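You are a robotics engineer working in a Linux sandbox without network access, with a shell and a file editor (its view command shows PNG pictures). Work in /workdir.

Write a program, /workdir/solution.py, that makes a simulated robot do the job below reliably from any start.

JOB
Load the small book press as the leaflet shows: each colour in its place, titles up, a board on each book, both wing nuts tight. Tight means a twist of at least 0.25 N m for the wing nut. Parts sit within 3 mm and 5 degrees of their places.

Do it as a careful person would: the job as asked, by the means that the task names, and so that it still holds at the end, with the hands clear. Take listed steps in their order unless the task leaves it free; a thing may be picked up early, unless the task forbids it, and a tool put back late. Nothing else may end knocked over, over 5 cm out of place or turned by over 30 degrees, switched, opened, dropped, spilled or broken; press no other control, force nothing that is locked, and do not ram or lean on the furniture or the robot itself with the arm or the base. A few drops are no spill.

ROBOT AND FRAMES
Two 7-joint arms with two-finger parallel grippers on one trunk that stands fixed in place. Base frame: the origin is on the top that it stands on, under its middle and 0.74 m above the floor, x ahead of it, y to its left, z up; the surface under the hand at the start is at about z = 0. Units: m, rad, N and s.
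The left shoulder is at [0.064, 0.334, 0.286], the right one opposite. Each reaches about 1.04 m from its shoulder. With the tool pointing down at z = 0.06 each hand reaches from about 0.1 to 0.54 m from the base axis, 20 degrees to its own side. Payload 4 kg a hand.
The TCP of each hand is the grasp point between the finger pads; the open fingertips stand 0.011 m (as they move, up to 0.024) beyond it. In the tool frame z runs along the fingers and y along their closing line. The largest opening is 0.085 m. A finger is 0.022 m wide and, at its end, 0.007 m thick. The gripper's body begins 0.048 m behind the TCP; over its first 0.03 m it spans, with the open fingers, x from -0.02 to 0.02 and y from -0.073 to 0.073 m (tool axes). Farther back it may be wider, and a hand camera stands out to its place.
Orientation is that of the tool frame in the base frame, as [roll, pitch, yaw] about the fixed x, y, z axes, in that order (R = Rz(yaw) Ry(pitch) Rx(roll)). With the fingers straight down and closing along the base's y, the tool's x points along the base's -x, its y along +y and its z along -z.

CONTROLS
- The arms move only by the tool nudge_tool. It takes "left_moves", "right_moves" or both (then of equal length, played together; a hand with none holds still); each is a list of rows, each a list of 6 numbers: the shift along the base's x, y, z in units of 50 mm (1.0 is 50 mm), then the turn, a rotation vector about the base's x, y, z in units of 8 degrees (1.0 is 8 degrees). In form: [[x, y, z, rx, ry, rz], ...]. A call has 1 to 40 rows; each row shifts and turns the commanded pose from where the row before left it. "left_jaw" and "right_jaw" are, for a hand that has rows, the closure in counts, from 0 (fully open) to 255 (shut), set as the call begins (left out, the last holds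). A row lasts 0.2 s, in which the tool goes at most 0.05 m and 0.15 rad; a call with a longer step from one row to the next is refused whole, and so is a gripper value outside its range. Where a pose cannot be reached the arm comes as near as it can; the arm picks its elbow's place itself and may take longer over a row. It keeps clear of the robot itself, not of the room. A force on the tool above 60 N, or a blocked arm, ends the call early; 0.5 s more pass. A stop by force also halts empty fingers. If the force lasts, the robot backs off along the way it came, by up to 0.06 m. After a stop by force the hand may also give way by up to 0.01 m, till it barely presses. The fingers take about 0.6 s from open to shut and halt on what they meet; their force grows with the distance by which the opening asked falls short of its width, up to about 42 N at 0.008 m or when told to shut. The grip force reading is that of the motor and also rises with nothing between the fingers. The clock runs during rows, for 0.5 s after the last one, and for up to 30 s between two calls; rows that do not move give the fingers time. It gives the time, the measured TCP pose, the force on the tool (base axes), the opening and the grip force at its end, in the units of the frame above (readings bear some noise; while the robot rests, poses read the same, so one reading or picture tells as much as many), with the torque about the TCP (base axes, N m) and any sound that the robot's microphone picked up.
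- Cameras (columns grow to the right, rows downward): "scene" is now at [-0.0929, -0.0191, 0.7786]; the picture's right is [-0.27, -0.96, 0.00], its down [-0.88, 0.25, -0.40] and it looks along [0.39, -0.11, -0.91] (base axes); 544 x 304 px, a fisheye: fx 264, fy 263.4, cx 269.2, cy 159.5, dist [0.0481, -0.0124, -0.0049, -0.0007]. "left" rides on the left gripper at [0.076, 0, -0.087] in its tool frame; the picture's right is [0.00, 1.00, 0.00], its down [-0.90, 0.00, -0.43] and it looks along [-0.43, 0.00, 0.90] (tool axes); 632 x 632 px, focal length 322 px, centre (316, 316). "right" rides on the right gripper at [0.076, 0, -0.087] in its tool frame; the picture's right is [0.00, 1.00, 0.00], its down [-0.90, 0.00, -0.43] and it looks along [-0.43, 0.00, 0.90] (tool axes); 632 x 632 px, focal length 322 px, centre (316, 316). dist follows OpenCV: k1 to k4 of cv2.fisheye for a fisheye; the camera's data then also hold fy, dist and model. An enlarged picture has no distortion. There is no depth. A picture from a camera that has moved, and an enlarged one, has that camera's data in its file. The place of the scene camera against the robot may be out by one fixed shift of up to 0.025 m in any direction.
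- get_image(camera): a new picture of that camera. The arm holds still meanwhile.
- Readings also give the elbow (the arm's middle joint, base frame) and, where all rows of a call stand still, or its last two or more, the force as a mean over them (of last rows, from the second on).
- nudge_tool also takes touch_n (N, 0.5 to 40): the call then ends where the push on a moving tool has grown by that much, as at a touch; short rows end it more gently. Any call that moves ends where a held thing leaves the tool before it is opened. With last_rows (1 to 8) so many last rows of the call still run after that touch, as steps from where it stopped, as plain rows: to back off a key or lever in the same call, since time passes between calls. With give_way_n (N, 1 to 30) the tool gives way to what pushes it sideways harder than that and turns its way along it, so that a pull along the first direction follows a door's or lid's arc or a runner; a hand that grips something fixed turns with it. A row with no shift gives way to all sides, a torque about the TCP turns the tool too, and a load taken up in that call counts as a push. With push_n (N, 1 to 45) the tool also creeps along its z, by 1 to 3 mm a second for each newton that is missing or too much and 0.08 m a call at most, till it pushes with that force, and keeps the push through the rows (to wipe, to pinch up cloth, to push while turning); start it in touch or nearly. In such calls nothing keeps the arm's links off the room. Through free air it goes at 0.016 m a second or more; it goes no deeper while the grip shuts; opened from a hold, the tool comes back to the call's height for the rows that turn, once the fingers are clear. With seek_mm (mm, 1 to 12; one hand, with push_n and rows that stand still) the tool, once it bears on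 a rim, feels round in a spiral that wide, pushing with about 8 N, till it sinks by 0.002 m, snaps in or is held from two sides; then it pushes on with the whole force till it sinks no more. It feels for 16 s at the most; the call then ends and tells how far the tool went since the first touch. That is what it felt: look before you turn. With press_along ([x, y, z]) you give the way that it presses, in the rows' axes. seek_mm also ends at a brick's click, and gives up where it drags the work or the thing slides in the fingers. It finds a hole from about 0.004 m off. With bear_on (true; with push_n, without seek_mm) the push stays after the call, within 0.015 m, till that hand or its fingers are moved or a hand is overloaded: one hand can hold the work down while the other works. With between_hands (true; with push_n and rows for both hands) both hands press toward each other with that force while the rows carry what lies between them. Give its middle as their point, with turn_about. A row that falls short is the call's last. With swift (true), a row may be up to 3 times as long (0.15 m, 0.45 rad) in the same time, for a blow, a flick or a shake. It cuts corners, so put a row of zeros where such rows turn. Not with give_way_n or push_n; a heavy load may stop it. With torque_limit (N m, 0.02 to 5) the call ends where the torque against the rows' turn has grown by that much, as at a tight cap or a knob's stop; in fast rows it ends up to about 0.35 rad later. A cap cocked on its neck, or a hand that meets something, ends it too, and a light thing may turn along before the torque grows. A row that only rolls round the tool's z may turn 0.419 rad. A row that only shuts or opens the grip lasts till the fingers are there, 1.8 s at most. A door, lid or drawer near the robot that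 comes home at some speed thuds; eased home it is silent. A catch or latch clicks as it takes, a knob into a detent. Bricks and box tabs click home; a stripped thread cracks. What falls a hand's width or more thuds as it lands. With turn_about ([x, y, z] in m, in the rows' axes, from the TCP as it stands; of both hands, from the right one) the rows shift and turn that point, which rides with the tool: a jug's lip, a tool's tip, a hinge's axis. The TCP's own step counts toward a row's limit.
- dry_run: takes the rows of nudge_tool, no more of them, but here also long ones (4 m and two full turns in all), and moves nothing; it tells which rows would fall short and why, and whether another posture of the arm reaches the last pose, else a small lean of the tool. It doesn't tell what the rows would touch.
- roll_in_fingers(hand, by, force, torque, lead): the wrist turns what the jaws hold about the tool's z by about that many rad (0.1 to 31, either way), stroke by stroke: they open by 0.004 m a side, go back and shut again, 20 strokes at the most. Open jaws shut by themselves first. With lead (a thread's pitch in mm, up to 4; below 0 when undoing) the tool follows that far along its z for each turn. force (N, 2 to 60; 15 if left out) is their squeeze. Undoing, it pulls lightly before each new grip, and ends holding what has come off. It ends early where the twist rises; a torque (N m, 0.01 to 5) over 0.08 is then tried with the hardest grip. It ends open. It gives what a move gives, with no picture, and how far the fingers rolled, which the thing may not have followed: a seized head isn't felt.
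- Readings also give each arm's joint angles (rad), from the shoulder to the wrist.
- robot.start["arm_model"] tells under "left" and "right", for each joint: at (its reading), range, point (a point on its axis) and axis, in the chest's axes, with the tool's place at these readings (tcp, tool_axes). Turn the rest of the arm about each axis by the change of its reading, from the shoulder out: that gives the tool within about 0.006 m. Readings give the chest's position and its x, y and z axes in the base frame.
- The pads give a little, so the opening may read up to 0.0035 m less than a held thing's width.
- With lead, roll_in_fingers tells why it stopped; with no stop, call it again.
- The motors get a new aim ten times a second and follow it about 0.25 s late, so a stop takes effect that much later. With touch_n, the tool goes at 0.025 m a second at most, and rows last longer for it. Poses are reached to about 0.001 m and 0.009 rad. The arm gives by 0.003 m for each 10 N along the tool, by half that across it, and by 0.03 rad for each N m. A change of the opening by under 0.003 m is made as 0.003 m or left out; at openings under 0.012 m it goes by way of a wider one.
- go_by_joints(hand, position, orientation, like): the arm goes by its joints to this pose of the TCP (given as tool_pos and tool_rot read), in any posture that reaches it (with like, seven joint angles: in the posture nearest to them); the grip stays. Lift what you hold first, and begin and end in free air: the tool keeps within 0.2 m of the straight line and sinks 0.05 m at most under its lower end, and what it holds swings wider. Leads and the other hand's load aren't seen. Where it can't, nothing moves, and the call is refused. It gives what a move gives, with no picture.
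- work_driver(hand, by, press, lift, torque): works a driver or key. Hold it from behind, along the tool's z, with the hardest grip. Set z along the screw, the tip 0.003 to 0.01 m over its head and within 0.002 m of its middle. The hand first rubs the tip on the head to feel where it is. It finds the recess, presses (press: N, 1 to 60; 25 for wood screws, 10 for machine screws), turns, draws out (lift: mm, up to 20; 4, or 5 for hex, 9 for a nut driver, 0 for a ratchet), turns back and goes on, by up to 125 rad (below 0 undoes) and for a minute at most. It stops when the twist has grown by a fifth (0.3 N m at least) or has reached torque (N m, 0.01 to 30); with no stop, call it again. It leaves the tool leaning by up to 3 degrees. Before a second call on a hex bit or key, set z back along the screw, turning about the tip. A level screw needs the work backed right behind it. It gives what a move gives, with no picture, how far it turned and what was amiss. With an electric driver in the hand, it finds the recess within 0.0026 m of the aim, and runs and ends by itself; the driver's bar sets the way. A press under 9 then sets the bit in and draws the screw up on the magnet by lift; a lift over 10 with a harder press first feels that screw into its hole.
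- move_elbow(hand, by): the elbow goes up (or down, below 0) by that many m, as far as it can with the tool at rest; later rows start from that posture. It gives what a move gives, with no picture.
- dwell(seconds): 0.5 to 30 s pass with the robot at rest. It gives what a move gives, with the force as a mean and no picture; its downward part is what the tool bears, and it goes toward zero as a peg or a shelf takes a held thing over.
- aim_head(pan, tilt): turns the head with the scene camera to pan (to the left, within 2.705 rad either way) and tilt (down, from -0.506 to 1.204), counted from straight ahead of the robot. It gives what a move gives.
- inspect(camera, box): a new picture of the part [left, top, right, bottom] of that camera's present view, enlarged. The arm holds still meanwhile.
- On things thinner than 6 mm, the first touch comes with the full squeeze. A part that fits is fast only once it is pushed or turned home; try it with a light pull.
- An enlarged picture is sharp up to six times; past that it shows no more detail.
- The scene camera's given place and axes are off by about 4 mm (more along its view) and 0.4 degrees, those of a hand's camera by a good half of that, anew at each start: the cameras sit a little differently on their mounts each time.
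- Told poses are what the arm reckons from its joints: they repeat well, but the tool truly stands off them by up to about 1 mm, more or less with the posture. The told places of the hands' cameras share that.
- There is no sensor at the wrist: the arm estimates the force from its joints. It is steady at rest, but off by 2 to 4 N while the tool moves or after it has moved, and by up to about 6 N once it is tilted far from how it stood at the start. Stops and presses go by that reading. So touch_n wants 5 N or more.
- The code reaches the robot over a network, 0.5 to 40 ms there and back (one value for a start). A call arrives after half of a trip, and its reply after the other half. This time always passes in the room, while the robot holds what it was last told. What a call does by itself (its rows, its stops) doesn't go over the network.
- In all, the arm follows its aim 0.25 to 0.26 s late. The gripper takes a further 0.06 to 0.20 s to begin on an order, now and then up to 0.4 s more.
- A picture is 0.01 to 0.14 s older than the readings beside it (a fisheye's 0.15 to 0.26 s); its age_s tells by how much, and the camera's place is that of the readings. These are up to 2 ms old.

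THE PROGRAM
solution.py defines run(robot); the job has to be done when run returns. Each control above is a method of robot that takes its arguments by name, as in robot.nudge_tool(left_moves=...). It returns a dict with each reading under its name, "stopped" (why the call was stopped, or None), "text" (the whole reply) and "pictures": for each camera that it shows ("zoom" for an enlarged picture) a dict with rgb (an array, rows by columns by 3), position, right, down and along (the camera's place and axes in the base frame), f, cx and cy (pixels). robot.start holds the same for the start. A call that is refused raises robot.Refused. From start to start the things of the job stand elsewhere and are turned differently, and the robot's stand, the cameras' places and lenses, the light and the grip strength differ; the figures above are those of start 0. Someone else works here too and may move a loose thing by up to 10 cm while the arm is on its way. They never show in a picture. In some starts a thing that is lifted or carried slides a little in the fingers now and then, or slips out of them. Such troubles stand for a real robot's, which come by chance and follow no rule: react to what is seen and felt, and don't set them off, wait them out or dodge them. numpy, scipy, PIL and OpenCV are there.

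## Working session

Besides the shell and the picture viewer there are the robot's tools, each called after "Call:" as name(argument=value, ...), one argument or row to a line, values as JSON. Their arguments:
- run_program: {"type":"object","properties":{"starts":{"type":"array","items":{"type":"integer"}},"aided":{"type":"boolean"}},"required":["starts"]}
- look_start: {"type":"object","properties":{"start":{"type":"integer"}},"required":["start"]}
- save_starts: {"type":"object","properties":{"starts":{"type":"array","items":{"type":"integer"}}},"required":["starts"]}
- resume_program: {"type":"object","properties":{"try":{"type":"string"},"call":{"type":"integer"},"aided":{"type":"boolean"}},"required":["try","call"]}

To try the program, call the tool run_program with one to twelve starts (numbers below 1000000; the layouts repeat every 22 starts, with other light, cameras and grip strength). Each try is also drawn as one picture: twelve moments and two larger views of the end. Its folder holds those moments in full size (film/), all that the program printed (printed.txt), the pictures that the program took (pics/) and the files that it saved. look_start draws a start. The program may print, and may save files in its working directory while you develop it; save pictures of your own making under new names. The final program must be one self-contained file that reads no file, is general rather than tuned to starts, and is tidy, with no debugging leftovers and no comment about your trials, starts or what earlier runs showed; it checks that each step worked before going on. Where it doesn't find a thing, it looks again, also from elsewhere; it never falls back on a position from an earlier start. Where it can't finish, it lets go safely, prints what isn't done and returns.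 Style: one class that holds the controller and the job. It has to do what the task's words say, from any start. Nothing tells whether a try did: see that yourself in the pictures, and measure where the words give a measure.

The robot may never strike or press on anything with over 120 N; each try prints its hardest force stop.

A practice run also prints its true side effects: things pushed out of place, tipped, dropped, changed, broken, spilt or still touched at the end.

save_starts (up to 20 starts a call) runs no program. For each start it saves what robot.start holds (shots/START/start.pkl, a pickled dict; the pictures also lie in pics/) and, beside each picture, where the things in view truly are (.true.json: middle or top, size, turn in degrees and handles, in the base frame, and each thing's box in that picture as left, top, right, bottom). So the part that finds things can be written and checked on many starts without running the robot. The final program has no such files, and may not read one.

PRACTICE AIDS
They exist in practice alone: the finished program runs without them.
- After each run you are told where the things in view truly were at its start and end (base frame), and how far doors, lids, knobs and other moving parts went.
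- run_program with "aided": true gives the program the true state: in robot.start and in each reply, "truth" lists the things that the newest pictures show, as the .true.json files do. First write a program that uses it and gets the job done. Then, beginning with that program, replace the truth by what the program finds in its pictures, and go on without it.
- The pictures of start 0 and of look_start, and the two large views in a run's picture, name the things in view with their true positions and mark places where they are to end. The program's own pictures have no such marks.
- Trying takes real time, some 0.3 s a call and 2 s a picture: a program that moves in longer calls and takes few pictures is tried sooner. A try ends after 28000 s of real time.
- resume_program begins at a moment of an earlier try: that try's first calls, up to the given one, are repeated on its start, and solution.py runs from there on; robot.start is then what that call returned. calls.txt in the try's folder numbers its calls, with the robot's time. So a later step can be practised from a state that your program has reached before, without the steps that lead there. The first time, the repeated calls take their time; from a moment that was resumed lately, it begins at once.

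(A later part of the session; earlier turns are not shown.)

```bash
cd /workdir && cat src/e_job.py
```

```text
# ---------------------------------------------------------------- the job

class Failed(Exception):
    """A step that did not work; the text says what was wrong."""


def camera_of(picture):
    pose = frame(*picture["position"])
    axes = np.array([picture["right"], picture["down"], picture["along"]])
    pose[:3, :3] = Rotation.from_matrix(axes.T).as_matrix()
    return pose


def in_units(rows):
    """Rows given in m and rad, as the robot takes them."""
    return (np.array(rows) / np.repeat([0.05, 8 * DEG], 3)).tolist()


def without(items, item):
    return [each for each in items if each is not item]


def other_than(hand):
    return next(each for each in HANDS if each != hand)


class PressLoader:
    """Drives both arms and their cameras through the leaflet's steps."""

    def __init__(self, robot):
        self.robot, self.state = robot, robot.start
        self.lens = robot.start["pictures"]
        self.aim = {hand: self.tool(hand) for hand in HANDS}  # the commanded poses
        self.mount = {hand: inv(self.tool(hand)) @ camera_of(self.lens[hand]) for hand in HANDS}
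        self.mend = {hand: np.eye(4) for hand in HANDS}  # how each camera truly sits on its mount
        self.cast = {hand: np.zeros(2, np.float32) for hand in HANDS}
        self.press = {}  # its pose as each arm reckons it
        self.area = None  # the corners of the rectangle in which the press and the parts were found
        self.spots = []  # the parts as they lay at first: there one may be put down
        self.loose = []  # the parts that have been seen lying about
        self.missed = []  # those that a close look did not bear out
        self.blocked = []  # the grips at which a finger met something
        self.todo, self.loaded = list(places()), []
        self.tries = Counter()
        self.errand = None  # what a hand is in the middle of
        self.tight = False

    # ------------------------------------------------------------ readings and moves

    def tool(self, hand):
        pose = frame(*self.state[f"{hand}_tool_pos"])
        pose[:3, :3] = Rotation.from_euler("xyz", self.state[f"{hand}_tool_rot"]).as_matrix()
        return pose

    def width(self, hand):
        return self.state[f"{hand}_grip_width"]

    def holds(self, hand, width):
        return width - 4.5 * MM < self.width(hand) < width + 2 * MM

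    def roll(self, hand):
        """The wrist's roll, counted on past half a turn."""
        joint = -HANDS[hand] * self.state[f"{hand}_joint angles"][6]
        return joint + wrap(wrist_roll(hand, self.tool(hand)) - joint)

    def torque(self, hand):
        """The torque about the upright, as the mean of a few readings."""
        readings = [self.state[f"{hand}_wrist_torque"][2]]
        for _ in range(2):
            self.nudge(hand, np.zeros((1, 6)))
            readings.append(self.state[f"{hand}_wrist_torque"][2])
        return np.mean(readings)

    def nudge(self, hand, rows, opening=None, **options):
        """Plays rows given in m and rad; tells whether they ran to their end."""
        if opening is not None:
            options[f"{hand}_jaw"] = int(np.clip(round((1 - opening / OPEN) * 255), 0, 255))
        for first in range(0, len(rows), 40):
            batch = np.array(rows[first:first + 40], float)
            self.state = self.robot.nudge_tool(**{f"{hand}_moves": in_units(batch)}, **options)
            if self.state["stopped"]:
                self.aim[hand] = self.tool(hand)
                return False
            for row in batch:
                self.aim[hand] = screw(self.aim[hand][:3, 3] + row[:3], row[3:]) @ screw([0, 0, 0], rotvec(self.aim[hand]))
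        return True

    def rows_to(self, hand, goals, stride, swing=0.14):
        """Rows along straight lines through the goals; the wrist turns the way that its range allows."""
        rows, start = [], self.aim[hand]
        heading = self.roll(hand) + bearing(hand, start)
        for goal in goals:
            turn = wrist_roll(hand, goal) + bearing(hand, goal) - heading
            lean = rotvec(goal @ inv(frame(yaw=turn) @ start))
            shift = goal[:3, 3] - start[:3, 3]
            n = int(max(np.linalg.norm(shift) / stride, np.hypot(turn, np.linalg.norm(lean)) / swing)) + 1
            poses = [screw([0, 0, 0], lean * k / n) @ frame(yaw=turn * k / n) for k in range(n + 1)]
            rows += [np.r_[shift / n, rotvec(b @ inv(a))] for a, b in zip(poses, poses[1:])] + [np.zeros(6)]
            start, heading = goal, heading + turn
        return rows

    def move(self, hand, *goals, opening=None, stride=0.03):
        """Moves through free air."""
        self.nudge(hand, self.rows_to(hand, goals, stride), opening)
        self.aim[hand] = self.tool(hand)
        error = inv(goals[-1]) @ self.tool(hand)
        if self.state["stopped"] or np.linalg.norm(error[:3, 3]) > 6 * MM or angle_of(error) > 0.06:
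            raise Failed(f"the {hand} hand did not get to its aim ({self.state['stopped'] or 'out of reach'})")

    def lower(self, hand, goal, stride=1 * MM, force=7):
        """Goes down to the goal or to a touch; tells how far above the goal it ended."""
        self.nudge(hand, self.rows_to(hand, [goal], stride), touch_n=force)
        return self.tool(hand)[2, 3] - goal[2, 3]

    def descend(self, hand, goal):
        """Goes over the goal and feels its way down to it."""
        self.move(hand, raised(goal, self.aim[hand][2, 3] - goal[2, 3]))
        if self.lower(hand, goal, 5 * MM, 10) > 3 * MM or self.state["stopped"]:
            raise Failed(f"the {hand} hand was stopped on its way down")

    def travel(self, hand, goal, opening=None):
        """Goes straight up, over everything, and straight down to the goal."""
        up, over = overhead(self.aim[hand]), overhead(goal)
        self.move(hand, up, over, opening=opening)
        if over[2, 3] > goal[2, 3] + 1 * MM:
            self.descend(hand, goal)

    def reaches(self, hand, *goals):
        """Whether the arm could travel to the goals, one after the other."""
        stops = [overhead(self.aim[hand])] + [pose for goal in goals for pose in (overhead(goal), goal, overhead(goal))]
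        rows = [row for row in self.rows_to(hand, stops, 0.25, 0.8) if row.any()]
        try:
            reply = self.robot.dry_run(**{f"{hand}_moves": in_units(rows)})
        except self.robot.Refused:
            return False
        return not any("fall short" in key for key in reply)

    def settle(self, hand, goal, points, within):
        """Corrects the pose until points of the tool's frame are within a distance of their aims."""
        for _ in range(5):
            if np.linalg.norm((carry(self.tool(hand), points) - carry(goal, points))[:, :2], axis=1).max() < within:
                return
            self.aim[hand] = self.tool(hand)
            self.move(hand, goal)

    def spin(self, hand, angle, step, **options):
        """Rolls the tool about its own axis, clockwise as seen from above."""
        n = int(np.ceil(abs(angle) / step))
        row = np.r_[np.zeros(3), self.aim[hand][:3, 2] * angle / n]
        return self.nudge(hand, [row] * n + [np.zeros(6)], **options)

    def jaws(self, hand, opening):
        self.nudge(hand, np.zeros((3, 6)), opening)

    def release(self, hand, opening):
        """Opens the fingers and draws the hand straight up."""
        self.jaws(hand, opening)
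        self.move(hand, raised(self.aim[hand], min(LOOK_HEIGHT, max(0, 0.2 - self.aim[hand][2, 3]))), stride=0.02)

    def park(self, hand):
        """Takes a hand to its own side, from where it sees its tray."""
        goal = frame(0.33, self.press[hand][1, 3] + 0.33 * HANDS[hand], 0.27) @ DOWN
        if np.linalg.norm(self.tool(hand) - goal) > 0.05:
            self.travel(hand, goal, OPEN)

    # ------------------------------------------------------------ seeing

    def look(self, hand, points=None):
        """A picture from a hand's camera, enlarged to show the points if there are any."""
        if points is None:
            picture = self.robot.get_image(camera=hand)["pictures"][hand]
        else:
            lens, side = self.lens[hand], len(self.lens[hand]["rgb"])
            seen = carry(inv(self.tool(hand) @ self.mount[hand] @ self.mend[hand]), points)
            uv = np.clip([lens["cx"], lens["cy"]] + lens["f"] * seen[:, :2] / np.maximum(seen[:, 2:], 0.01), 0, side)
            half = int(np.clip(np.ptp(uv, axis=0).max() / 2 + 12, side / 12 + 1, side / 2))
            u, v = np.clip((uv.min(0) + uv.max(0)) / 2, half, side - half).astype(int).tolist()
            picture = self.robot.inspect(camera=hand, box=[u - half, v - half, u + half, v + half])["pictures"]["zoom"]
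        view = SimpleNamespace(image=picture["rgb"].astype(np.float32), camera=camera_of(picture) @ self.mend[hand],
                               f=picture["f"], centre=np.array([picture["cx"], picture["cy"]]) - 0.5,
                               clear=np.ones(picture["rgb"].shape[:2], bool), blurred={}, cast=self.cast[hand])
        for box in hand_corners(round(self.width(hand), 3))[:-2]:
            hide(view, carry(self.tool(hand), box))
        return view

    def look_at(self, hand, name, pose):
        return self.look(hand, box_of(pose, size_of(name) + [0.02, 0.02, 0]))

    def orbit(self, hand, point, points, rolls=(-2.1, 0, 2.1)):
        """Pictures of the points from several sides, with the hand over a point."""
        self.park(other_than(hand))
        views = []
        for roll in rolls:
            over = pointing_down(hand, [*point[:2], CARRY_HEIGHT], roll)
            self.travel(hand, pointing_down(hand, carry(over, [0.02, 0, 0]), roll), OPEN)
            views.append(self.look(hand, points))
        return views

    def fit_press(self, views, pose, reach=4 * MM):
        return fit(views, pose, press_model(self.loaded), [0.008, 0.008, 0.0007, 0.002, 0.002, 0.06], reach)

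    def see_press(self, hand, views):
        """The press's pose as the pictures show it."""
        found = self.fit_press(views, self.press[hand])
        if found.support < SURE:
            raise Failed("the press is not where it was")
        if apart(found.pose @ frame(POST_X), self.press[hand] @ frame(POST_X)) > 1.5 * MM:
            change = level(found.pose) @ inv(self.press[hand])
            self.press = {each: change @ self.press[each] for each in HANDS}
        return found.pose

    def find_press(self):
        """Looks over the table from several places until the press shows."""
        for hand, y in (("left", 0.05), ("right", -0.15), ("left", 0.3), ("right", -0.4)):
            other = other_than(hand)
            self.travel(other, frame(0.33, np.clip(y + 0.45 * HANDS[other], -0.55, 0.55), 0.31) @ DOWN, OPEN)
            self.travel(hand, frame(0.33, y, 0.31) @ DOWN, OPEN)
            view = self.look(hand)
            for score, pose in search(view, press_stencil(not self.loaded), 0.0, [0.35, y], [0.2, 0.3], 3):
                found = self.fit_press([view], pose, 6 * MM)
                if score > (0.15 if self.loaded else 0.35) and found.support > 0.6:
                    self.press = {each: frame(*found.pose[:2, 3], 0, yaw_of(found.pose)) for each in HANDS}
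                    return
        raise Failed("the press is nowhere to be seen")

    def calibrate(self, hand):
        """Finds how the camera sits on the hand, and its colour cast, from the press's paper patches."""
        press = self.press[hand]
        patches = np.vstack([corners(*PATCH * 0.6, BASE[2], x=side * STACK_X) for side in (-1, 1)])
        views = self.orbit(hand, press[:2, 3], carry(press, patches), (-2.1, -0.7, 0.7, 2.1))
        found = fit(views, press, patches_model, [0.01, 0.01, 0.001, 0.002, 0.002, 0.1], 6 * MM,
                    mount_freedom=[0.002] * 3 + [0.003] * 3)
        if found.support < 0.6:
            raise Failed("the press is not where it was seen")
        self.mend[hand] = self.mend[hand] @ found.mend
        self.press[hand] = level(found.pose)
        paper = grid(np.array([-55, -42, -30, 30, 42, 55]) * MM, np.array([-25, -10, 5]) * MM, BASE[2])
        tints = np.vstack([tint(view, colours_at(view, found.pose, paper)[0]) for view in views])
        self.cast[hand] = (self.cast[hand] + np.median(tints, 0) - PAPER_TINT).astype(np.float32)

    # ------------------------------------------------------------ keeping track of the loose parts

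    def missing(self, name):
        return sum(each == name for each, _ in self.todo) - sum(part.name == name for part in self.loose)

    def believable(self, part):
        """Whether a part could lie there: near the work, not in the press's load, and not where one
        has been looked for in vain before."""
        middle, press = middle_of(part.name, part.pose), self.press["left"]
        load = [SimpleNamespace(name=name, pose=press @ place) for name, place in self.loaded]
        return ((self.area is None or np.all(np.abs(np.clip(middle[:2], *self.area) - middle[:2]) < 0.12))
                and gaps(press, BASE, middle[None])[0] > 0 and not any(overlap(part, each) for each in load)
                and sum(each.name == part.name and overlap(part, each) for each in self.missed) < 2)

    def note(self, part):
        """Lists a freshly seen part in the stead of older sightings that it contradicts."""
        if part.merit > SURE and self.believable(part):
            self.loose = [each for each in self.loose if not overlap(part, each)] + [part]

    def survey(self, names):
        """Looks over both trays, and then closely at whatever may be a missing part."""
        guesses = []
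        for hand in HANDS:
            self.park(hand)
        for hand in HANDS:
            view = self.look(hand)
            guesses += [SimpleNamespace(name=name, pose=pose, score=score, hand=hand) for name in names
                        for score, pose in search(view, part_stencil(name), TRAY_FLOOR, [0.35, view.camera[1, 3]],
                                                  [0.16, 0.25], 10 if name == "board" else 5)]
        for guess in sorted(guesses, key=lambda guess: -guess.score):
            if self.missing(guess.name) > 0 and self.believable(guess) and not any(overlap(guess, each) for each in self.loose):
                view = self.look_at(guess.hand, guess.name, guess.pose)
                self.note(measure([view], guess.name, guess.pose, [0.005, 0.005, 0.002, 0.01, 0.01, 0.15], 3 * MM))

    def hunt(self, name, point):
        """Looks from several sides for a part that may lie, lean or stand anyhow near a point."""
        point, half = np.clip(point[:2], *self.area), 0.12 if name == "beam" else 0.11
        hand = self.hands_for(point)[0]
        views = self.orbit(hand, point, corners(half + 0.03, half + 0.03, 0.02, *point))
        tops = [box_of(pose, size)[:, 2].max() for pose, size in self.solids(hand, posts=False)
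                if gaps(pose, size, np.r_[point, pose[2, 3]][None])[0] < half]
        floors = [TRAY_FLOOR] + list(np.unique(np.round(np.array(tops) / 0.008)) * 0.008)
< truncated lines 285-458 >
...wo_sided, [(90, 0), (-90, 0), (0, 90), (0, -90)]
        choices = [flat] + [on_edge[:2] if part.name == "nut" else on_edge] * int(tilt_of(part.pose) > 45 * DEG)
        for rests, hand in product(choices, self.hands_for(part.pose[:2, 3])):
            if plan := self.plan(hand, part, list(self.free_spots(hand, part, rests)), exact=False):
                if (held := self.take(plan)) is not None:
                    part.pose = self.put_down(hand, plan.goal @ inv(held)) @ held
                    self.loose.append(part)
                    self.errand = None
                return True
        return False

    # ------------------------------------------------------------ putting it in its place

    def stack(self, hand, name, held, place):
        """Lays a book or a board on its stack."""
        self.travel(hand, overhead(self.press[hand] @ place @ inv(held)))
        view = self.look(hand)
        held = self.in_hand(hand, view, name, held)
        target = self.see_press(hand, [view]) @ place
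        if crowding(target @ inv(held), self.errand.width, floor_of(name, target) - 2 * MM, self.obstacles(hand)) >= NO_WAY:
            raise Failed(f"the {name} has slid too far in the fingers")
        self.descend(hand, raised(target @ inv(held), 6 * MM))
        held = self.in_hand(hand, self.look(hand, box_of(self.tool(hand) @ held, size_of(name))), name, held)
        goal = target @ inv(held)
        self.move(hand, raised(goal, 3 * MM))
        for tries_left in (3, 2, 1, 0):
            self.lower(hand, raised(self.aim[hand], goal[2, 3] - self.tool(hand)[2, 3] - 1.5 * MM))
            miss = (self.tool(hand) @ held - target)[:3, 3]
            if np.hypot(*miss[:2]) < 0.8 * MM or not tries_left:
                break
            self.nudge(hand, [[0, 0, 3.5 * MM, 0, 0, 0], [*-0.8 * miss[:2], 0, 0, 0, 0], [0] * 6])
        if miss[2] > 2.5 * MM or not self.holds(hand, self.errand.width):
            raise Failed(f"the {name} did not come down on its stack")

    def sight_post(self, hand, name, held, top):
        """Holds a part beside the posts, and measures it and the tip of a post in one picture."""
        aside = frame(0, 0.035, -0.012) if name == "beam" else frame(-0.04, 0, -0.012)
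        self.travel(hand, self.press[hand] @ top @ inv(held) @ aside)
        press, side = self.press[hand], np.sign(top[0, 3])
        if name == "beam":
            view = self.look(hand)
            held = self.in_hand(hand, view, name, held)
            press = self.see_press(hand, [view])
            side = np.sign(carry(inv(press), view.camera[:3, 3])[0])
        tip, part = press @ frame(side * POST_X, 0, POST_TOP - 0.015), box_of(self.tool(hand) @ held, size_of(name))
        if name == "beam":
            view = self.look(hand, box_of(tip, np.array([0.06, 0.06, 0.015])))
            hide(view, part)
        else:
            view = self.look(hand, np.vstack([box_of(tip, np.full(3, 0.015)), part]))
            held = self.in_hand(hand, view, name, held)
        found = fit([view], press, lambda eye: join(post_strokes(eye, side * POST_X, POST_TOP - 14 * MM)),
                    [0.003, 0.003, 0.0004, 1e-6, 1e-6, 1e-6], 2.5 * MM)
        if found.support < 0.4:
            raise Failed("the post is not where it was")
        return found.pose, held

    def thread(self, hand, name, held, place):
        """Lowers the beam, a collar or a nut over the posts as far as it slides; tells where it then is."""
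        top = raised(place, POST_TOP - place[2, 3])
        for _ in range(3):
            press, held = self.sight_post(hand, name, held, top)
            goal = press @ top @ inv(held)
            self.move(hand, raised(goal, 8 * MM))
            holes = carry(held, [[side * POST_X * (name == "beam"), 0, 0] for side in (-1, 1)])
            self.settle(hand, raised(goal, 3 * MM), holes, 0.4 * MM)
            if self.lower(hand, raised(goal, -5.5 * MM)) < 2 * MM:
                break
        else:
            raise Failed(f"the {name} does not go over the post")
        if name == "nut":
            depth = 11 * MM - self.lower(hand, raised(goal, -11 * MM), force=6)
            return raised(press @ top, -depth)
        goal = press @ place @ inv(held)
        self.lower(hand, raised(goal, 3 * MM), 3 * MM, 10)
        if self.lower(hand, raised(goal, -2 * MM)) > 8 * MM or not self.holds(hand, self.errand.width):
            raise Failed(f"the {name} did not come down to its place")
        return press @ place

    def press_home(self, hand):
        """Presses the beam onto both stacks with shut fingers, since it may hang tilted on the posts."""
        name, place = self.loaded[-1]
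        top, heading = self.press[hand] @ place @ frame(z=size_of(name)[2]), yaw_of(self.aim[hand])
        self.jaws(hand, 0)
        for side in (-1, 1):
            goal = frame(*carry(top, [side * 55 * MM, 0, fingertip(0)]), heading) @ DOWN
            self.move(hand, raised(goal, 0.04))
            self.lower(hand, raised(goal, 12 * MM), 5 * MM)
            high = self.lower(hand, raised(goal, -2.5 * MM), force=25) - 2.5 * MM
            self.move(hand, raised(goal, 0.04))
            if high > 3 * MM:
                self.todo.insert(0, self.loaded.pop())
                self.loose.append(SimpleNamespace(name=name, pose=self.press[hand] @ place))
                raise Failed("the beam does not lie on both stacks")
        self.travel(hand, overhead(self.aim[hand]), self.errand.opening)

    def review(self, hand, views, entries):
        """Measures loaded parts; one that does not lie in its place is to be done again."""
        press = self.see_press(hand, views)
        for entry in entries:
            name, place = entry
            part = measure(views, name, press @ place, [0.005, 0.005, 0.001, 0.005, 0.005, 0.1])
            error = inv(press @ place) @ part.pose
            tolerance = (min(1.4 + 0.4 * self.tries[len(self.loaded) - 1], 2.6) if kind_of(name) in SLABS else 4) * MM
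            if part.support < SURE or np.hypot(*error[:2, 3]) > tolerance or angle_of(error) > 3.5 * DEG:
                if len(views) == 1:
                    return self.review(hand, self.orbit_press(hand), entries)
                self.loaded, self.todo = without(self.loaded, entry), [entry] + self.todo
                if part.support > CERTAIN:
                    self.loose.append(part)
                else:
                    self.hunt(name, part.pose[:2, 3])

    def orbit_press(self, hand):
        return self.orbit(hand, self.press[hand][:2, 3], box_of(self.press[hand], np.r_[BASE[:2], POST_TOP]))

    def load(self, name, place):
        """Takes a part to its place, or else does what has to be done before it can be."""
        parts = self.locate(name)
        plans = (self.plan(hand, part, [(self.press[hand] @ place @ turned(name, *turn), 0) for turn in ALIKE[kind_of(name)]], True)
                 for part in parts for hand in self.hands_for(part.pose[:2, 3]))
        plan = next(filter(None, plans), None)
        if plan is None:
            nearest = sorted(without(self.loose, parts[0]), key=lambda part: apart(part.pose, parts[0].pose))
            if not any(self.rearrange(part) for part in parts[:1] + nearest[:3]):
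                self.blocked = []
                raise Failed(f"there is no way to grip the {name}")
            return
        if (held := self.take(plan)) is None:
            return
        hand, placed = plan.hand, inv(self.press[plan.hand]) @ plan.goal
        if kind_of(name) in SLABS:
            self.stack(hand, name, held, placed)
        else:
            pose = self.thread(hand, name, held, placed)
        self.errand.origin = None
        self.loaded.append(self.todo.pop(0))
        if name == "nut":
            self.run_down(hand, pose, 7 * np.pi)
        else:
            self.release(hand, plan.grip.width + 8 * MM)
            if name == "beam":
                self.press_home(hand)
            self.review(hand, [self.look(hand, box_of(self.press[hand], BASE))], self.loaded[-1:])
        self.errand = None

    # ------------------------------------------------------------ the wing nuts

    def see_nut(self, hand, entry):
        """The pose of a nut on its post. Its height shows in where the post's tip stands in its bore."""
        seat = self.press[hand] @ entry[1]
        self.travel(hand, pointing_down(hand, [*seat[:2, 3], CARRY_HEIGHT + 0.01], 0.7), PAST_WINGS)
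        view = self.look(hand, box_of(seat, np.array([0.052, 0.052, 0.03])))
        nut = nut_on_post(view, seat)
        if nut is None:
            self.loaded, self.todo = without(self.loaded, entry), [entry]
            raise Failed("a wing nut is not on its post")
        return nut

    def reach_nut(self, hand, nut):
        """Brings the open fingers down to both sides of a nut's hub."""
        self.errand = SimpleNamespace(hand=hand, name=None, opening=PAST_WINGS, origin=None)
        self.jaws(hand, PAST_WINGS)
        grip = min((nut @ frame(z=TIP_RISE["nut"] + fingertip(2 * HUB_RADIUS), yaw=yaw) @ DOWN for yaw in (0, np.pi)),
                   key=lambda grip: abs(wrist_roll(hand, grip) - 0.8))
        self.descend(hand, grip)
        self.settle(hand, grip, np.zeros((1, 3)), 0.4 * MM)

    def grip_nut(self, hand):
        self.jaws(hand, 0)
        if not self.holds(hand, 2 * HUB_RADIUS):
            raise Failed("the wing nut is not in the fingers")

    def run_down(self, hand, nut, angle):
        """Turns a nut by its hub, stroke by stroke, through an angle or until it resists."""
        self.reach_nut(hand, nut)
        free = True
        while angle > 0.05 and free:
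            if self.roll(hand) < -1.2:
                self.spin(hand, -np.pi, 0.4)
            self.grip_nut(hand)
            stroke_angle = min(angle, self.roll(hand) + np.pi / 2)
            self.nudge(hand, [[0, 0, -THREAD_PITCH * stroke_angle / (2 * np.pi), 0, 0, 0]])
            free = self.spin(hand, stroke_angle, 0.2, torque_limit=TWIST_AIM)
            self.jaws(hand, PAST_WINGS)
            angle -= stroke_angle
        self.move(hand, overhead(self.aim[hand]), stride=0.02)

    def pull_tight(self, hand, nut):
        """Turns a nut in short steps until it resists hard, and tells the twist that it then holds.
        The fingers may slip round the hub until they bear on the wings."""
        self.reach_nut(hand, nut)
        self.grip_nut(hand)
        angle = 0.0
        while (torque := self.state[f"{hand}_wrist_torque"][2]) < TWIST_AIM and angle < 1.8:
            step = 0.06 if torque < TWIST_AIM / 2 else 0.03
            self.spin(hand, step, step)
            angle += step
        loaded = self.torque(hand)
        self.jaws(hand, PAST_WINGS)
        twist = loaded - self.torque(hand)
        self.move(hand, overhead(self.aim[hand]), stride=0.02)
        return twist

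    def tighten(self):
        """Runs both nuts down to just over their collars, then tightens them by turns so that the beam stays level."""
        nuts = self.loaded[-2:]
        hand = min(HANDS, key=lambda hand: max(abs(np.linalg.norm(from_shoulder(hand, self.press[hand] @ place @ DOWN)) - 0.45)
                                               for _, place in nuts))
        self.park(other_than(hand))
        tight_in_a_row = 0
        for visit in range(20):
            entry = nuts[visit % 2]
            nut = self.see_nut(hand, entry)
            gap = nut[2, 3] - (self.press[hand] @ entry[1])[2, 3]
            if gap > (1.5 if visit > 5 else 0.6) * MM:
                self.run_down(hand, nut, gap / THREAD_PITCH * 2 * np.pi)
                tight_in_a_row = 0
            else:
                tight_in_a_row = tight_in_a_row + 1 if self.pull_tight(hand, nut) > TWIST_TIGHT else 0
            if tight_in_a_row == 3:
                self.tight, self.errand = True, None
                return
        raise Failed("the wing nuts do not come tight")

    # ------------------------------------------------------------ the whole job

    def prepare(self):
        self.find_press()
        for hand in HANDS:
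            self.calibrate(hand)
        self.survey(dict(self.todo))
        points = np.array([part.pose[:2, 3] for part in self.loose] + [self.press["left"][:2, 3]])
        self.area = points.min(0), points.max(0)
        self.spots = [SimpleNamespace(name=part.name, pose=part.pose) for part in self.loose]

    def let_go(self):
        """Puts back what a hand still holds, and draws the hand up; tells where a part may be now."""
        hand, origin = self.errand.hand, self.errand.origin
        if origin is not None and self.holds(hand, self.errand.width):
            return self.put_down(hand, origin)[:2, 3]
        self.release(hand, self.errand.opening)
        return self.tool(hand)[:2, 3]

    def recover(self):
        """After a setback: lets go, looks where the part has got to, and checks the press and its load."""
        point = self.let_go()
        errand, self.errand = self.errand, None
        if errand.name and self.missing(errand.name) > 0:
            self.hunt(errand.name, point)
        views = self.orbit_press(errand.hand)
        if self.fit_press(views, self.press[errand.hand]).support < SURE:
            self.find_press()
            views = self.orbit_press(errand.hand)
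        self.review(errand.hand, views, [entry for entry in self.loaded[-3:] if self.uppermost(entry)])

    def uppermost(self, entry):
        name, place = entry
        return (kind_of(name) in SLABS and not self.covered(name, self.press["left"] @ place)
                and not any(over[2, 3] > place[2, 3] and over[0, 3] * place[0, 3] >= 0 for _, over in self.loaded))

    def work(self):
        while not self.tight:
            step = len(self.loaded) if self.spots else "start"
            self.tries[step] += 1
            try:
                if self.errand:
                    self.recover()
                elif not self.spots:
                    self.prepare()
                elif self.todo:
                    self.load(*self.todo[0])
                else:
                    self.tighten()
            except (Failed, self.robot.Refused) as failure:
                print(f"Setback: {failure}.")
                self.tries[step] += 4 * (self.errand is None)
            if self.tries[step] > 16 and not self.tight:
                return

    def run(self):
        self.work()
        try:
            if self.errand:
                self.let_go()
            for hand in self.press:
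                self.park(hand)
        except (Failed, self.robot.Refused) as failure:
            print(f"The hands are not parked: {failure}.")
        if self.tight:
            print("The press is loaded and both wing nuts are tight.")
        else:
            print("Not done: " + "".join(f"load the {name}, " for name, _ in self.todo) + "tighten the wing nuts.")


def run(robot):
    PressLoader(robot).run()
```

```bash
cd /workdir && sed -n 280,462p src/e_job.py
```

```text
        hand = self.hands_for(point)[0]
        views = self.orbit(hand, point, corners(half + 0.03, half + 0.03, 0.02, *point))
        tops = [box_of(pose, size)[:, 2].max() for pose, size in self.solids(hand, posts=False)
                if gaps(pose, size, np.r_[point, pose[2, 3]][None])[0] < half]
        floors = [TRAY_FLOOR] + list(np.unique(np.round(np.array(tops) / 0.008)) * 0.008)
        ways = [(rest, TRAY_FLOOR) for rest in RESTS[kind_of(name)][1:]] + [((0, 0), floor) for floor in floors]
        guesses = [guess for (rest, floor), view in product(ways, views)
                   for guess in search(view, part_stencil(name, rest), floor, point, half, 6 if name == "board" else 2)]
        parts = []
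        for _, pose in sorted(guesses, key=lambda guess: -guess[0]):
            guess = SimpleNamespace(name=name, pose=pose)
            if len(parts) < 60 and not any(part.merit > 0.7 and overlap(guess, part) for part in parts):
                parts.append(measure(views, name, pose, [0.01, 0.01, 0.01, 0.25, 0.25, 0.25], 7 * MM))
        checked = [part for part in self.loose if part.name == name]
        for part in sorted(parts, key=lambda part: -part.merit):
            if part.merit > SURE and self.missing(name) > 0 and self.believable(part) and not any(overlap(part, each) for each in checked):
                checked.append(part)
                views = self.orbit(hand, np.clip(part.pose[:2, 3], *self.area), box_of(part.pose, size_of(name) + 0.01), (1, -1))
                part = measure(views, name, part.pose, [0.005, 0.005, 0.005, 0.1, 0.1, 0.1], 3 * MM)
                if part.support > CERTAIN:
                    self.note(part)

    def locate(self, name):
        """The loose parts of a name, the highest first; they are looked for if none is known."""
        if not any(part.name == name for part in self.loose):
            self.survey([name])
        low, high = self.area
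        for x, y in product(np.array([0.5, 0, 1]), np.linspace(0, 1, 6)):
            if not any(part.name == name for part in self.loose):
                self.hunt(name, low + [x, y] * (high - low))
        parts = [part for part in self.loose if part.name == name]
        if not parts:
            self.missed = []
            raise Failed(f"the {name} is nowhere to be seen")
        return sorted(parts, key=lambda part: -round(middle_of(name, part.pose)[2] / 0.006))

    # ------------------------------------------------------------ choosing a grip

    def hands_for(self, point):
        return sorted(HANDS, key=lambda hand: HANDS[hand] * (self.press[hand][1, 3] - point[1]))

    def solids(self, hand, but=None, posts=True):
        """The press, its load and the loose parts, as boxes with their poses."""
        press = self.press[hand]
        solids = [(press, BASE), (press @ frame(0, FENCE_Y, BASE[2]), FENCE)]
        solids += [(press @ frame(side * POST_X), np.array([7 * MM, 7 * MM, POST_TOP])) for side in (-1, 1) if posts]
        solids += [(press @ place, size_of(name)) for name, place in self.loaded]
        return solids + [(part.pose, size_of(part.name)) for part in without(self.loose, but)]

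    def obstacles(self, hand, but=None):
        return np.vstack([cloud(pose, size) for pose, size in self.solids(hand, but)])

    def covered(self, name, pose):
        """Whether a loose part lies on a part in this pose."""
        size = size_of(name)
        return any(middle_of(each.name, each.pose)[2] > middle_of(name, pose)[2] + 4 * MM
                   and gaps(raised(pose, 6 * MM), size, cloud(each.pose, size_of(each.name))).min() < -1 * MM
                   for each in self.loose)

    def effort(self, hand, tool):
        """What a pose costs the arm, and for reaching out to where other things may stand."""
        cost = strain(hand, tool)
        if cost >= NO_WAY:
            return cost
        points = carry(tool, hand_corners(OPEN)).reshape(-1, 3)
        beyond = np.abs(np.clip(points[:, :2], *self.area) - points[:, :2]).max(1)
        excess = (beyond - np.minimum(0.07 + 0.7 * points[:, 2], 0.17)).max()
        return cost + strain(hand, overhead(tool)) + max(0, excess) / 0.015

    def plan(self, hand, part, goals, exact):
        """Chooses a grip on a part and one of the goals for it, which come with their costs."""
        if self.covered(part.name, part.pose):
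            return None
        points = self.obstacles(hand, part)
        goals = [goal for goal in goals if exact or gaps(goal[0], size_of(part.name), points).min() > 4 * MM]
        options = []
        for grip in grips(kind_of(part.name)):
            take = part.pose @ grip.pose
            cost = grip.awkward + self.effort(hand, take) if grip.exact or not exact else NO_WAY
            if cost < NO_WAY and not any(apart(take, each) < 0.045 and abs(take[:3, 1] @ each[:3, 1]) > 0.9 for each in self.blocked):
                cost += crowding(take, grip.width, floor_of(part.name, part.pose), points)
                options += [(cost + extra + self.effort(hand, goal @ grip.pose), grip, goal)
                            for goal, extra in goals if cost < NO_WAY]
        queue = [(cost, number, False) for number, (cost, _, _) in enumerate(options) if cost < NO_WAY]
        heapq.heapify(queue)
        refusals = 0
        while queue and queue[0][0] < NO_WAY and refusals < 12:
            cost, number, complete = heapq.heappop(queue)
            _, grip, goal = options[number]
            if not complete:
                cost += crowding(goal @ grip.pose, grip.width, floor_of(part.name, goal), points)
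                heapq.heappush(queue, (cost, number, True))
                continue
            self.park(other_than(hand))
            if self.reaches(hand, part.pose @ grip.pose, goal @ grip.pose):
                return SimpleNamespace(hand=hand, part=part, grip=grip, goal=goal)
            refusals += 1
        return None

    # ------------------------------------------------------------ taking a part

    def confirm(self, hand, part, least):
        """Measures a part from close by, and forgets it if it is not there."""
        view = self.look_at(hand, part.name, part.pose)
        found = measure([view], part.name, part.pose, [0.005, 0.005, 0.001, 0.007, 0.007, 0.1])
        if found.support < least:
            self.loose, self.missed = without(self.loose, part), self.missed + [part]
            raise Failed(f"the {part.name} is not where it was seen")
        change = inv(part.pose) @ found.pose
        part.pose = level(found.pose) if tilt_of(found.pose) < 1.5 * DEG else found.pose
        return change

    def take(self, plan):
        """Grips a part and tells where it is in the tool's frame, or nothing if it needs a new plan."""
        hand, part, grip = plan.hand, plan.part, plan.grip
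        opening = min(grip.width + 10 * MM, OPEN)
        self.errand = SimpleNamespace(hand=hand, name=part.name, width=grip.width, opening=opening, origin=None)
        self.travel(hand, raised(part.pose @ grip.pose, LOOK_HEIGHT), opening)
        if angle_of(self.confirm(hand, part, CERTAIN)) > 12 * DEG:
            self.errand = None
            return None
        goal = part.pose @ grip.pose
        self.move(hand, raised(goal, LOOK_HEIGHT))
        short = self.lower(hand, goal, 4 * MM)
        if np.linalg.norm(self.confirm(hand, part, SURE)[:3, 3]) > 4 * MM:
            raise Failed(f"the {part.name} has shifted")
        if short > 1.5 * MM:  # a finger stands on something, such as a tray's rim
            growth = fingertip(grip.width) - fingertip(opening)
            if short + growth > size_of(part.name)[2] - TIP_RISE[kind_of(part.name)] - 2.5 * MM:
                self.blocked.append(goal)
                raise Failed(f"the fingers met something beside the {part.name}")
            self.move(hand, raised(self.tool(hand), growth))
        self.jaws(hand, grip.width - 10 * MM)
        self.loose = without(self.loose, part)
        if not self.holds(hand, grip.width):
            raise Failed(f"the {part.name} is not in the fingers")
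        self.errand.origin = self.tool(hand)
        held = inv(self.tool(hand)) @ part.pose
        return frame(y=-middle_of(part.name, held)[1]) @ held

    def in_hand(self, hand, view, name, held):
        """Measures where a held part is in the tool's frame; it may have slid or swung."""
        tool, closing = self.tool(hand), np.abs(held[1, :2])
        freedom = np.r_[0.005 - 0.002 * closing, 0.002, 0.012 + 0.04 * closing, {"nut": 0.1, "collar": 1e-6}.get(name, 0.03)]
        model = cover_model if name in BOOKS else MODELS[name]
        found = fit([view], tool @ held, model, freedom, 3 * MM)
        pivot = frame(z=fingertip(self.width(hand)) - 3 * MM)
        for slide, swing in product((0, 4 * MM), (0, -0.12, 0.12, -0.25, 0.25)):
            if found.support < 0.7:
                other = fit([view], tool @ pivot @ screw([0, 0, slide], [0, swing, 0]) @ inv(pivot) @ held, model, freedom)
                found = other if other.support > found.support + 0.1 else found
        if found.support < SURE:
            raise Failed(f"the {name} does not show in the fingers")
        hide(view, box_of(found.pose, size_of(name)))
        return inv(tool) @ found.pose

    def put_down(self, hand, goal):
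        """Lays what a hand holds on the table or in a tray."""
        self.travel(hand, raised(goal, 0.05))
        self.lower(hand, raised(goal, -3 * MM), 2 * MM)
        self.errand.origin, laid = None, self.tool(hand)
        self.release(hand, self.errand.opening)
        return laid

    def free_spots(self, hand, part, rests):
        """Poses in which a part could be laid where the like of it lay at first, with their costs."""
        spots = [spot.pose for spot in self.spots if np.all(size_of(spot.name)[:2] > size_of(part.name)[:2] - 5 * MM)
                 and all(apart(spot.pose, each.pose) > 0.035 for each in without(self.loose, part))]
        for spot, rest, yaw in product(sorted(spots, key=lambda spot: apart(spot, part.pose))[:3], rests, range(0, 360, 30)):
            pose = level(spot) @ frame(yaw=yaw * DEG) @ resting(part.name, *rest)
            outward = pose[:2, 3] - SHOULDER[:2] * [1, HANDS[hand]]
            facing_arm = abs(pose[:2, 2] @ outward) / np.linalg.norm(outward)
            yield pose, 3 * apart(spot, part.pose) + 0.5 * (yaw % 180 != 0) + 2 * facing_arm

    def rearrange(self, part):
        """Moves a part to a free spot and lays it right side up; if it lies upside down, stands it on
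        an edge for a start. Tells whether there was a way."""
        two_sided = kind_of(part.name) not in ("book", "nut")
        flat, on_edge = [(0, 0)] + [(180, 0)] * two_sided, [(90, 0), (-90, 0), (0, 90), (0, -90)]
        choices = [flat] + [on_edge[:2] if part.name == "nut" else on_edge] * int(tilt_of(part.pose) > 45 * DEG)
        for rests, hand in product(choices, self.hands_for(part.pose[:2, 3])):
            if plan := self.plan(hand, part, list(self.free_spots(hand, part, rests)), exact=False):
                if (held := self.take(plan)) is not None:
```

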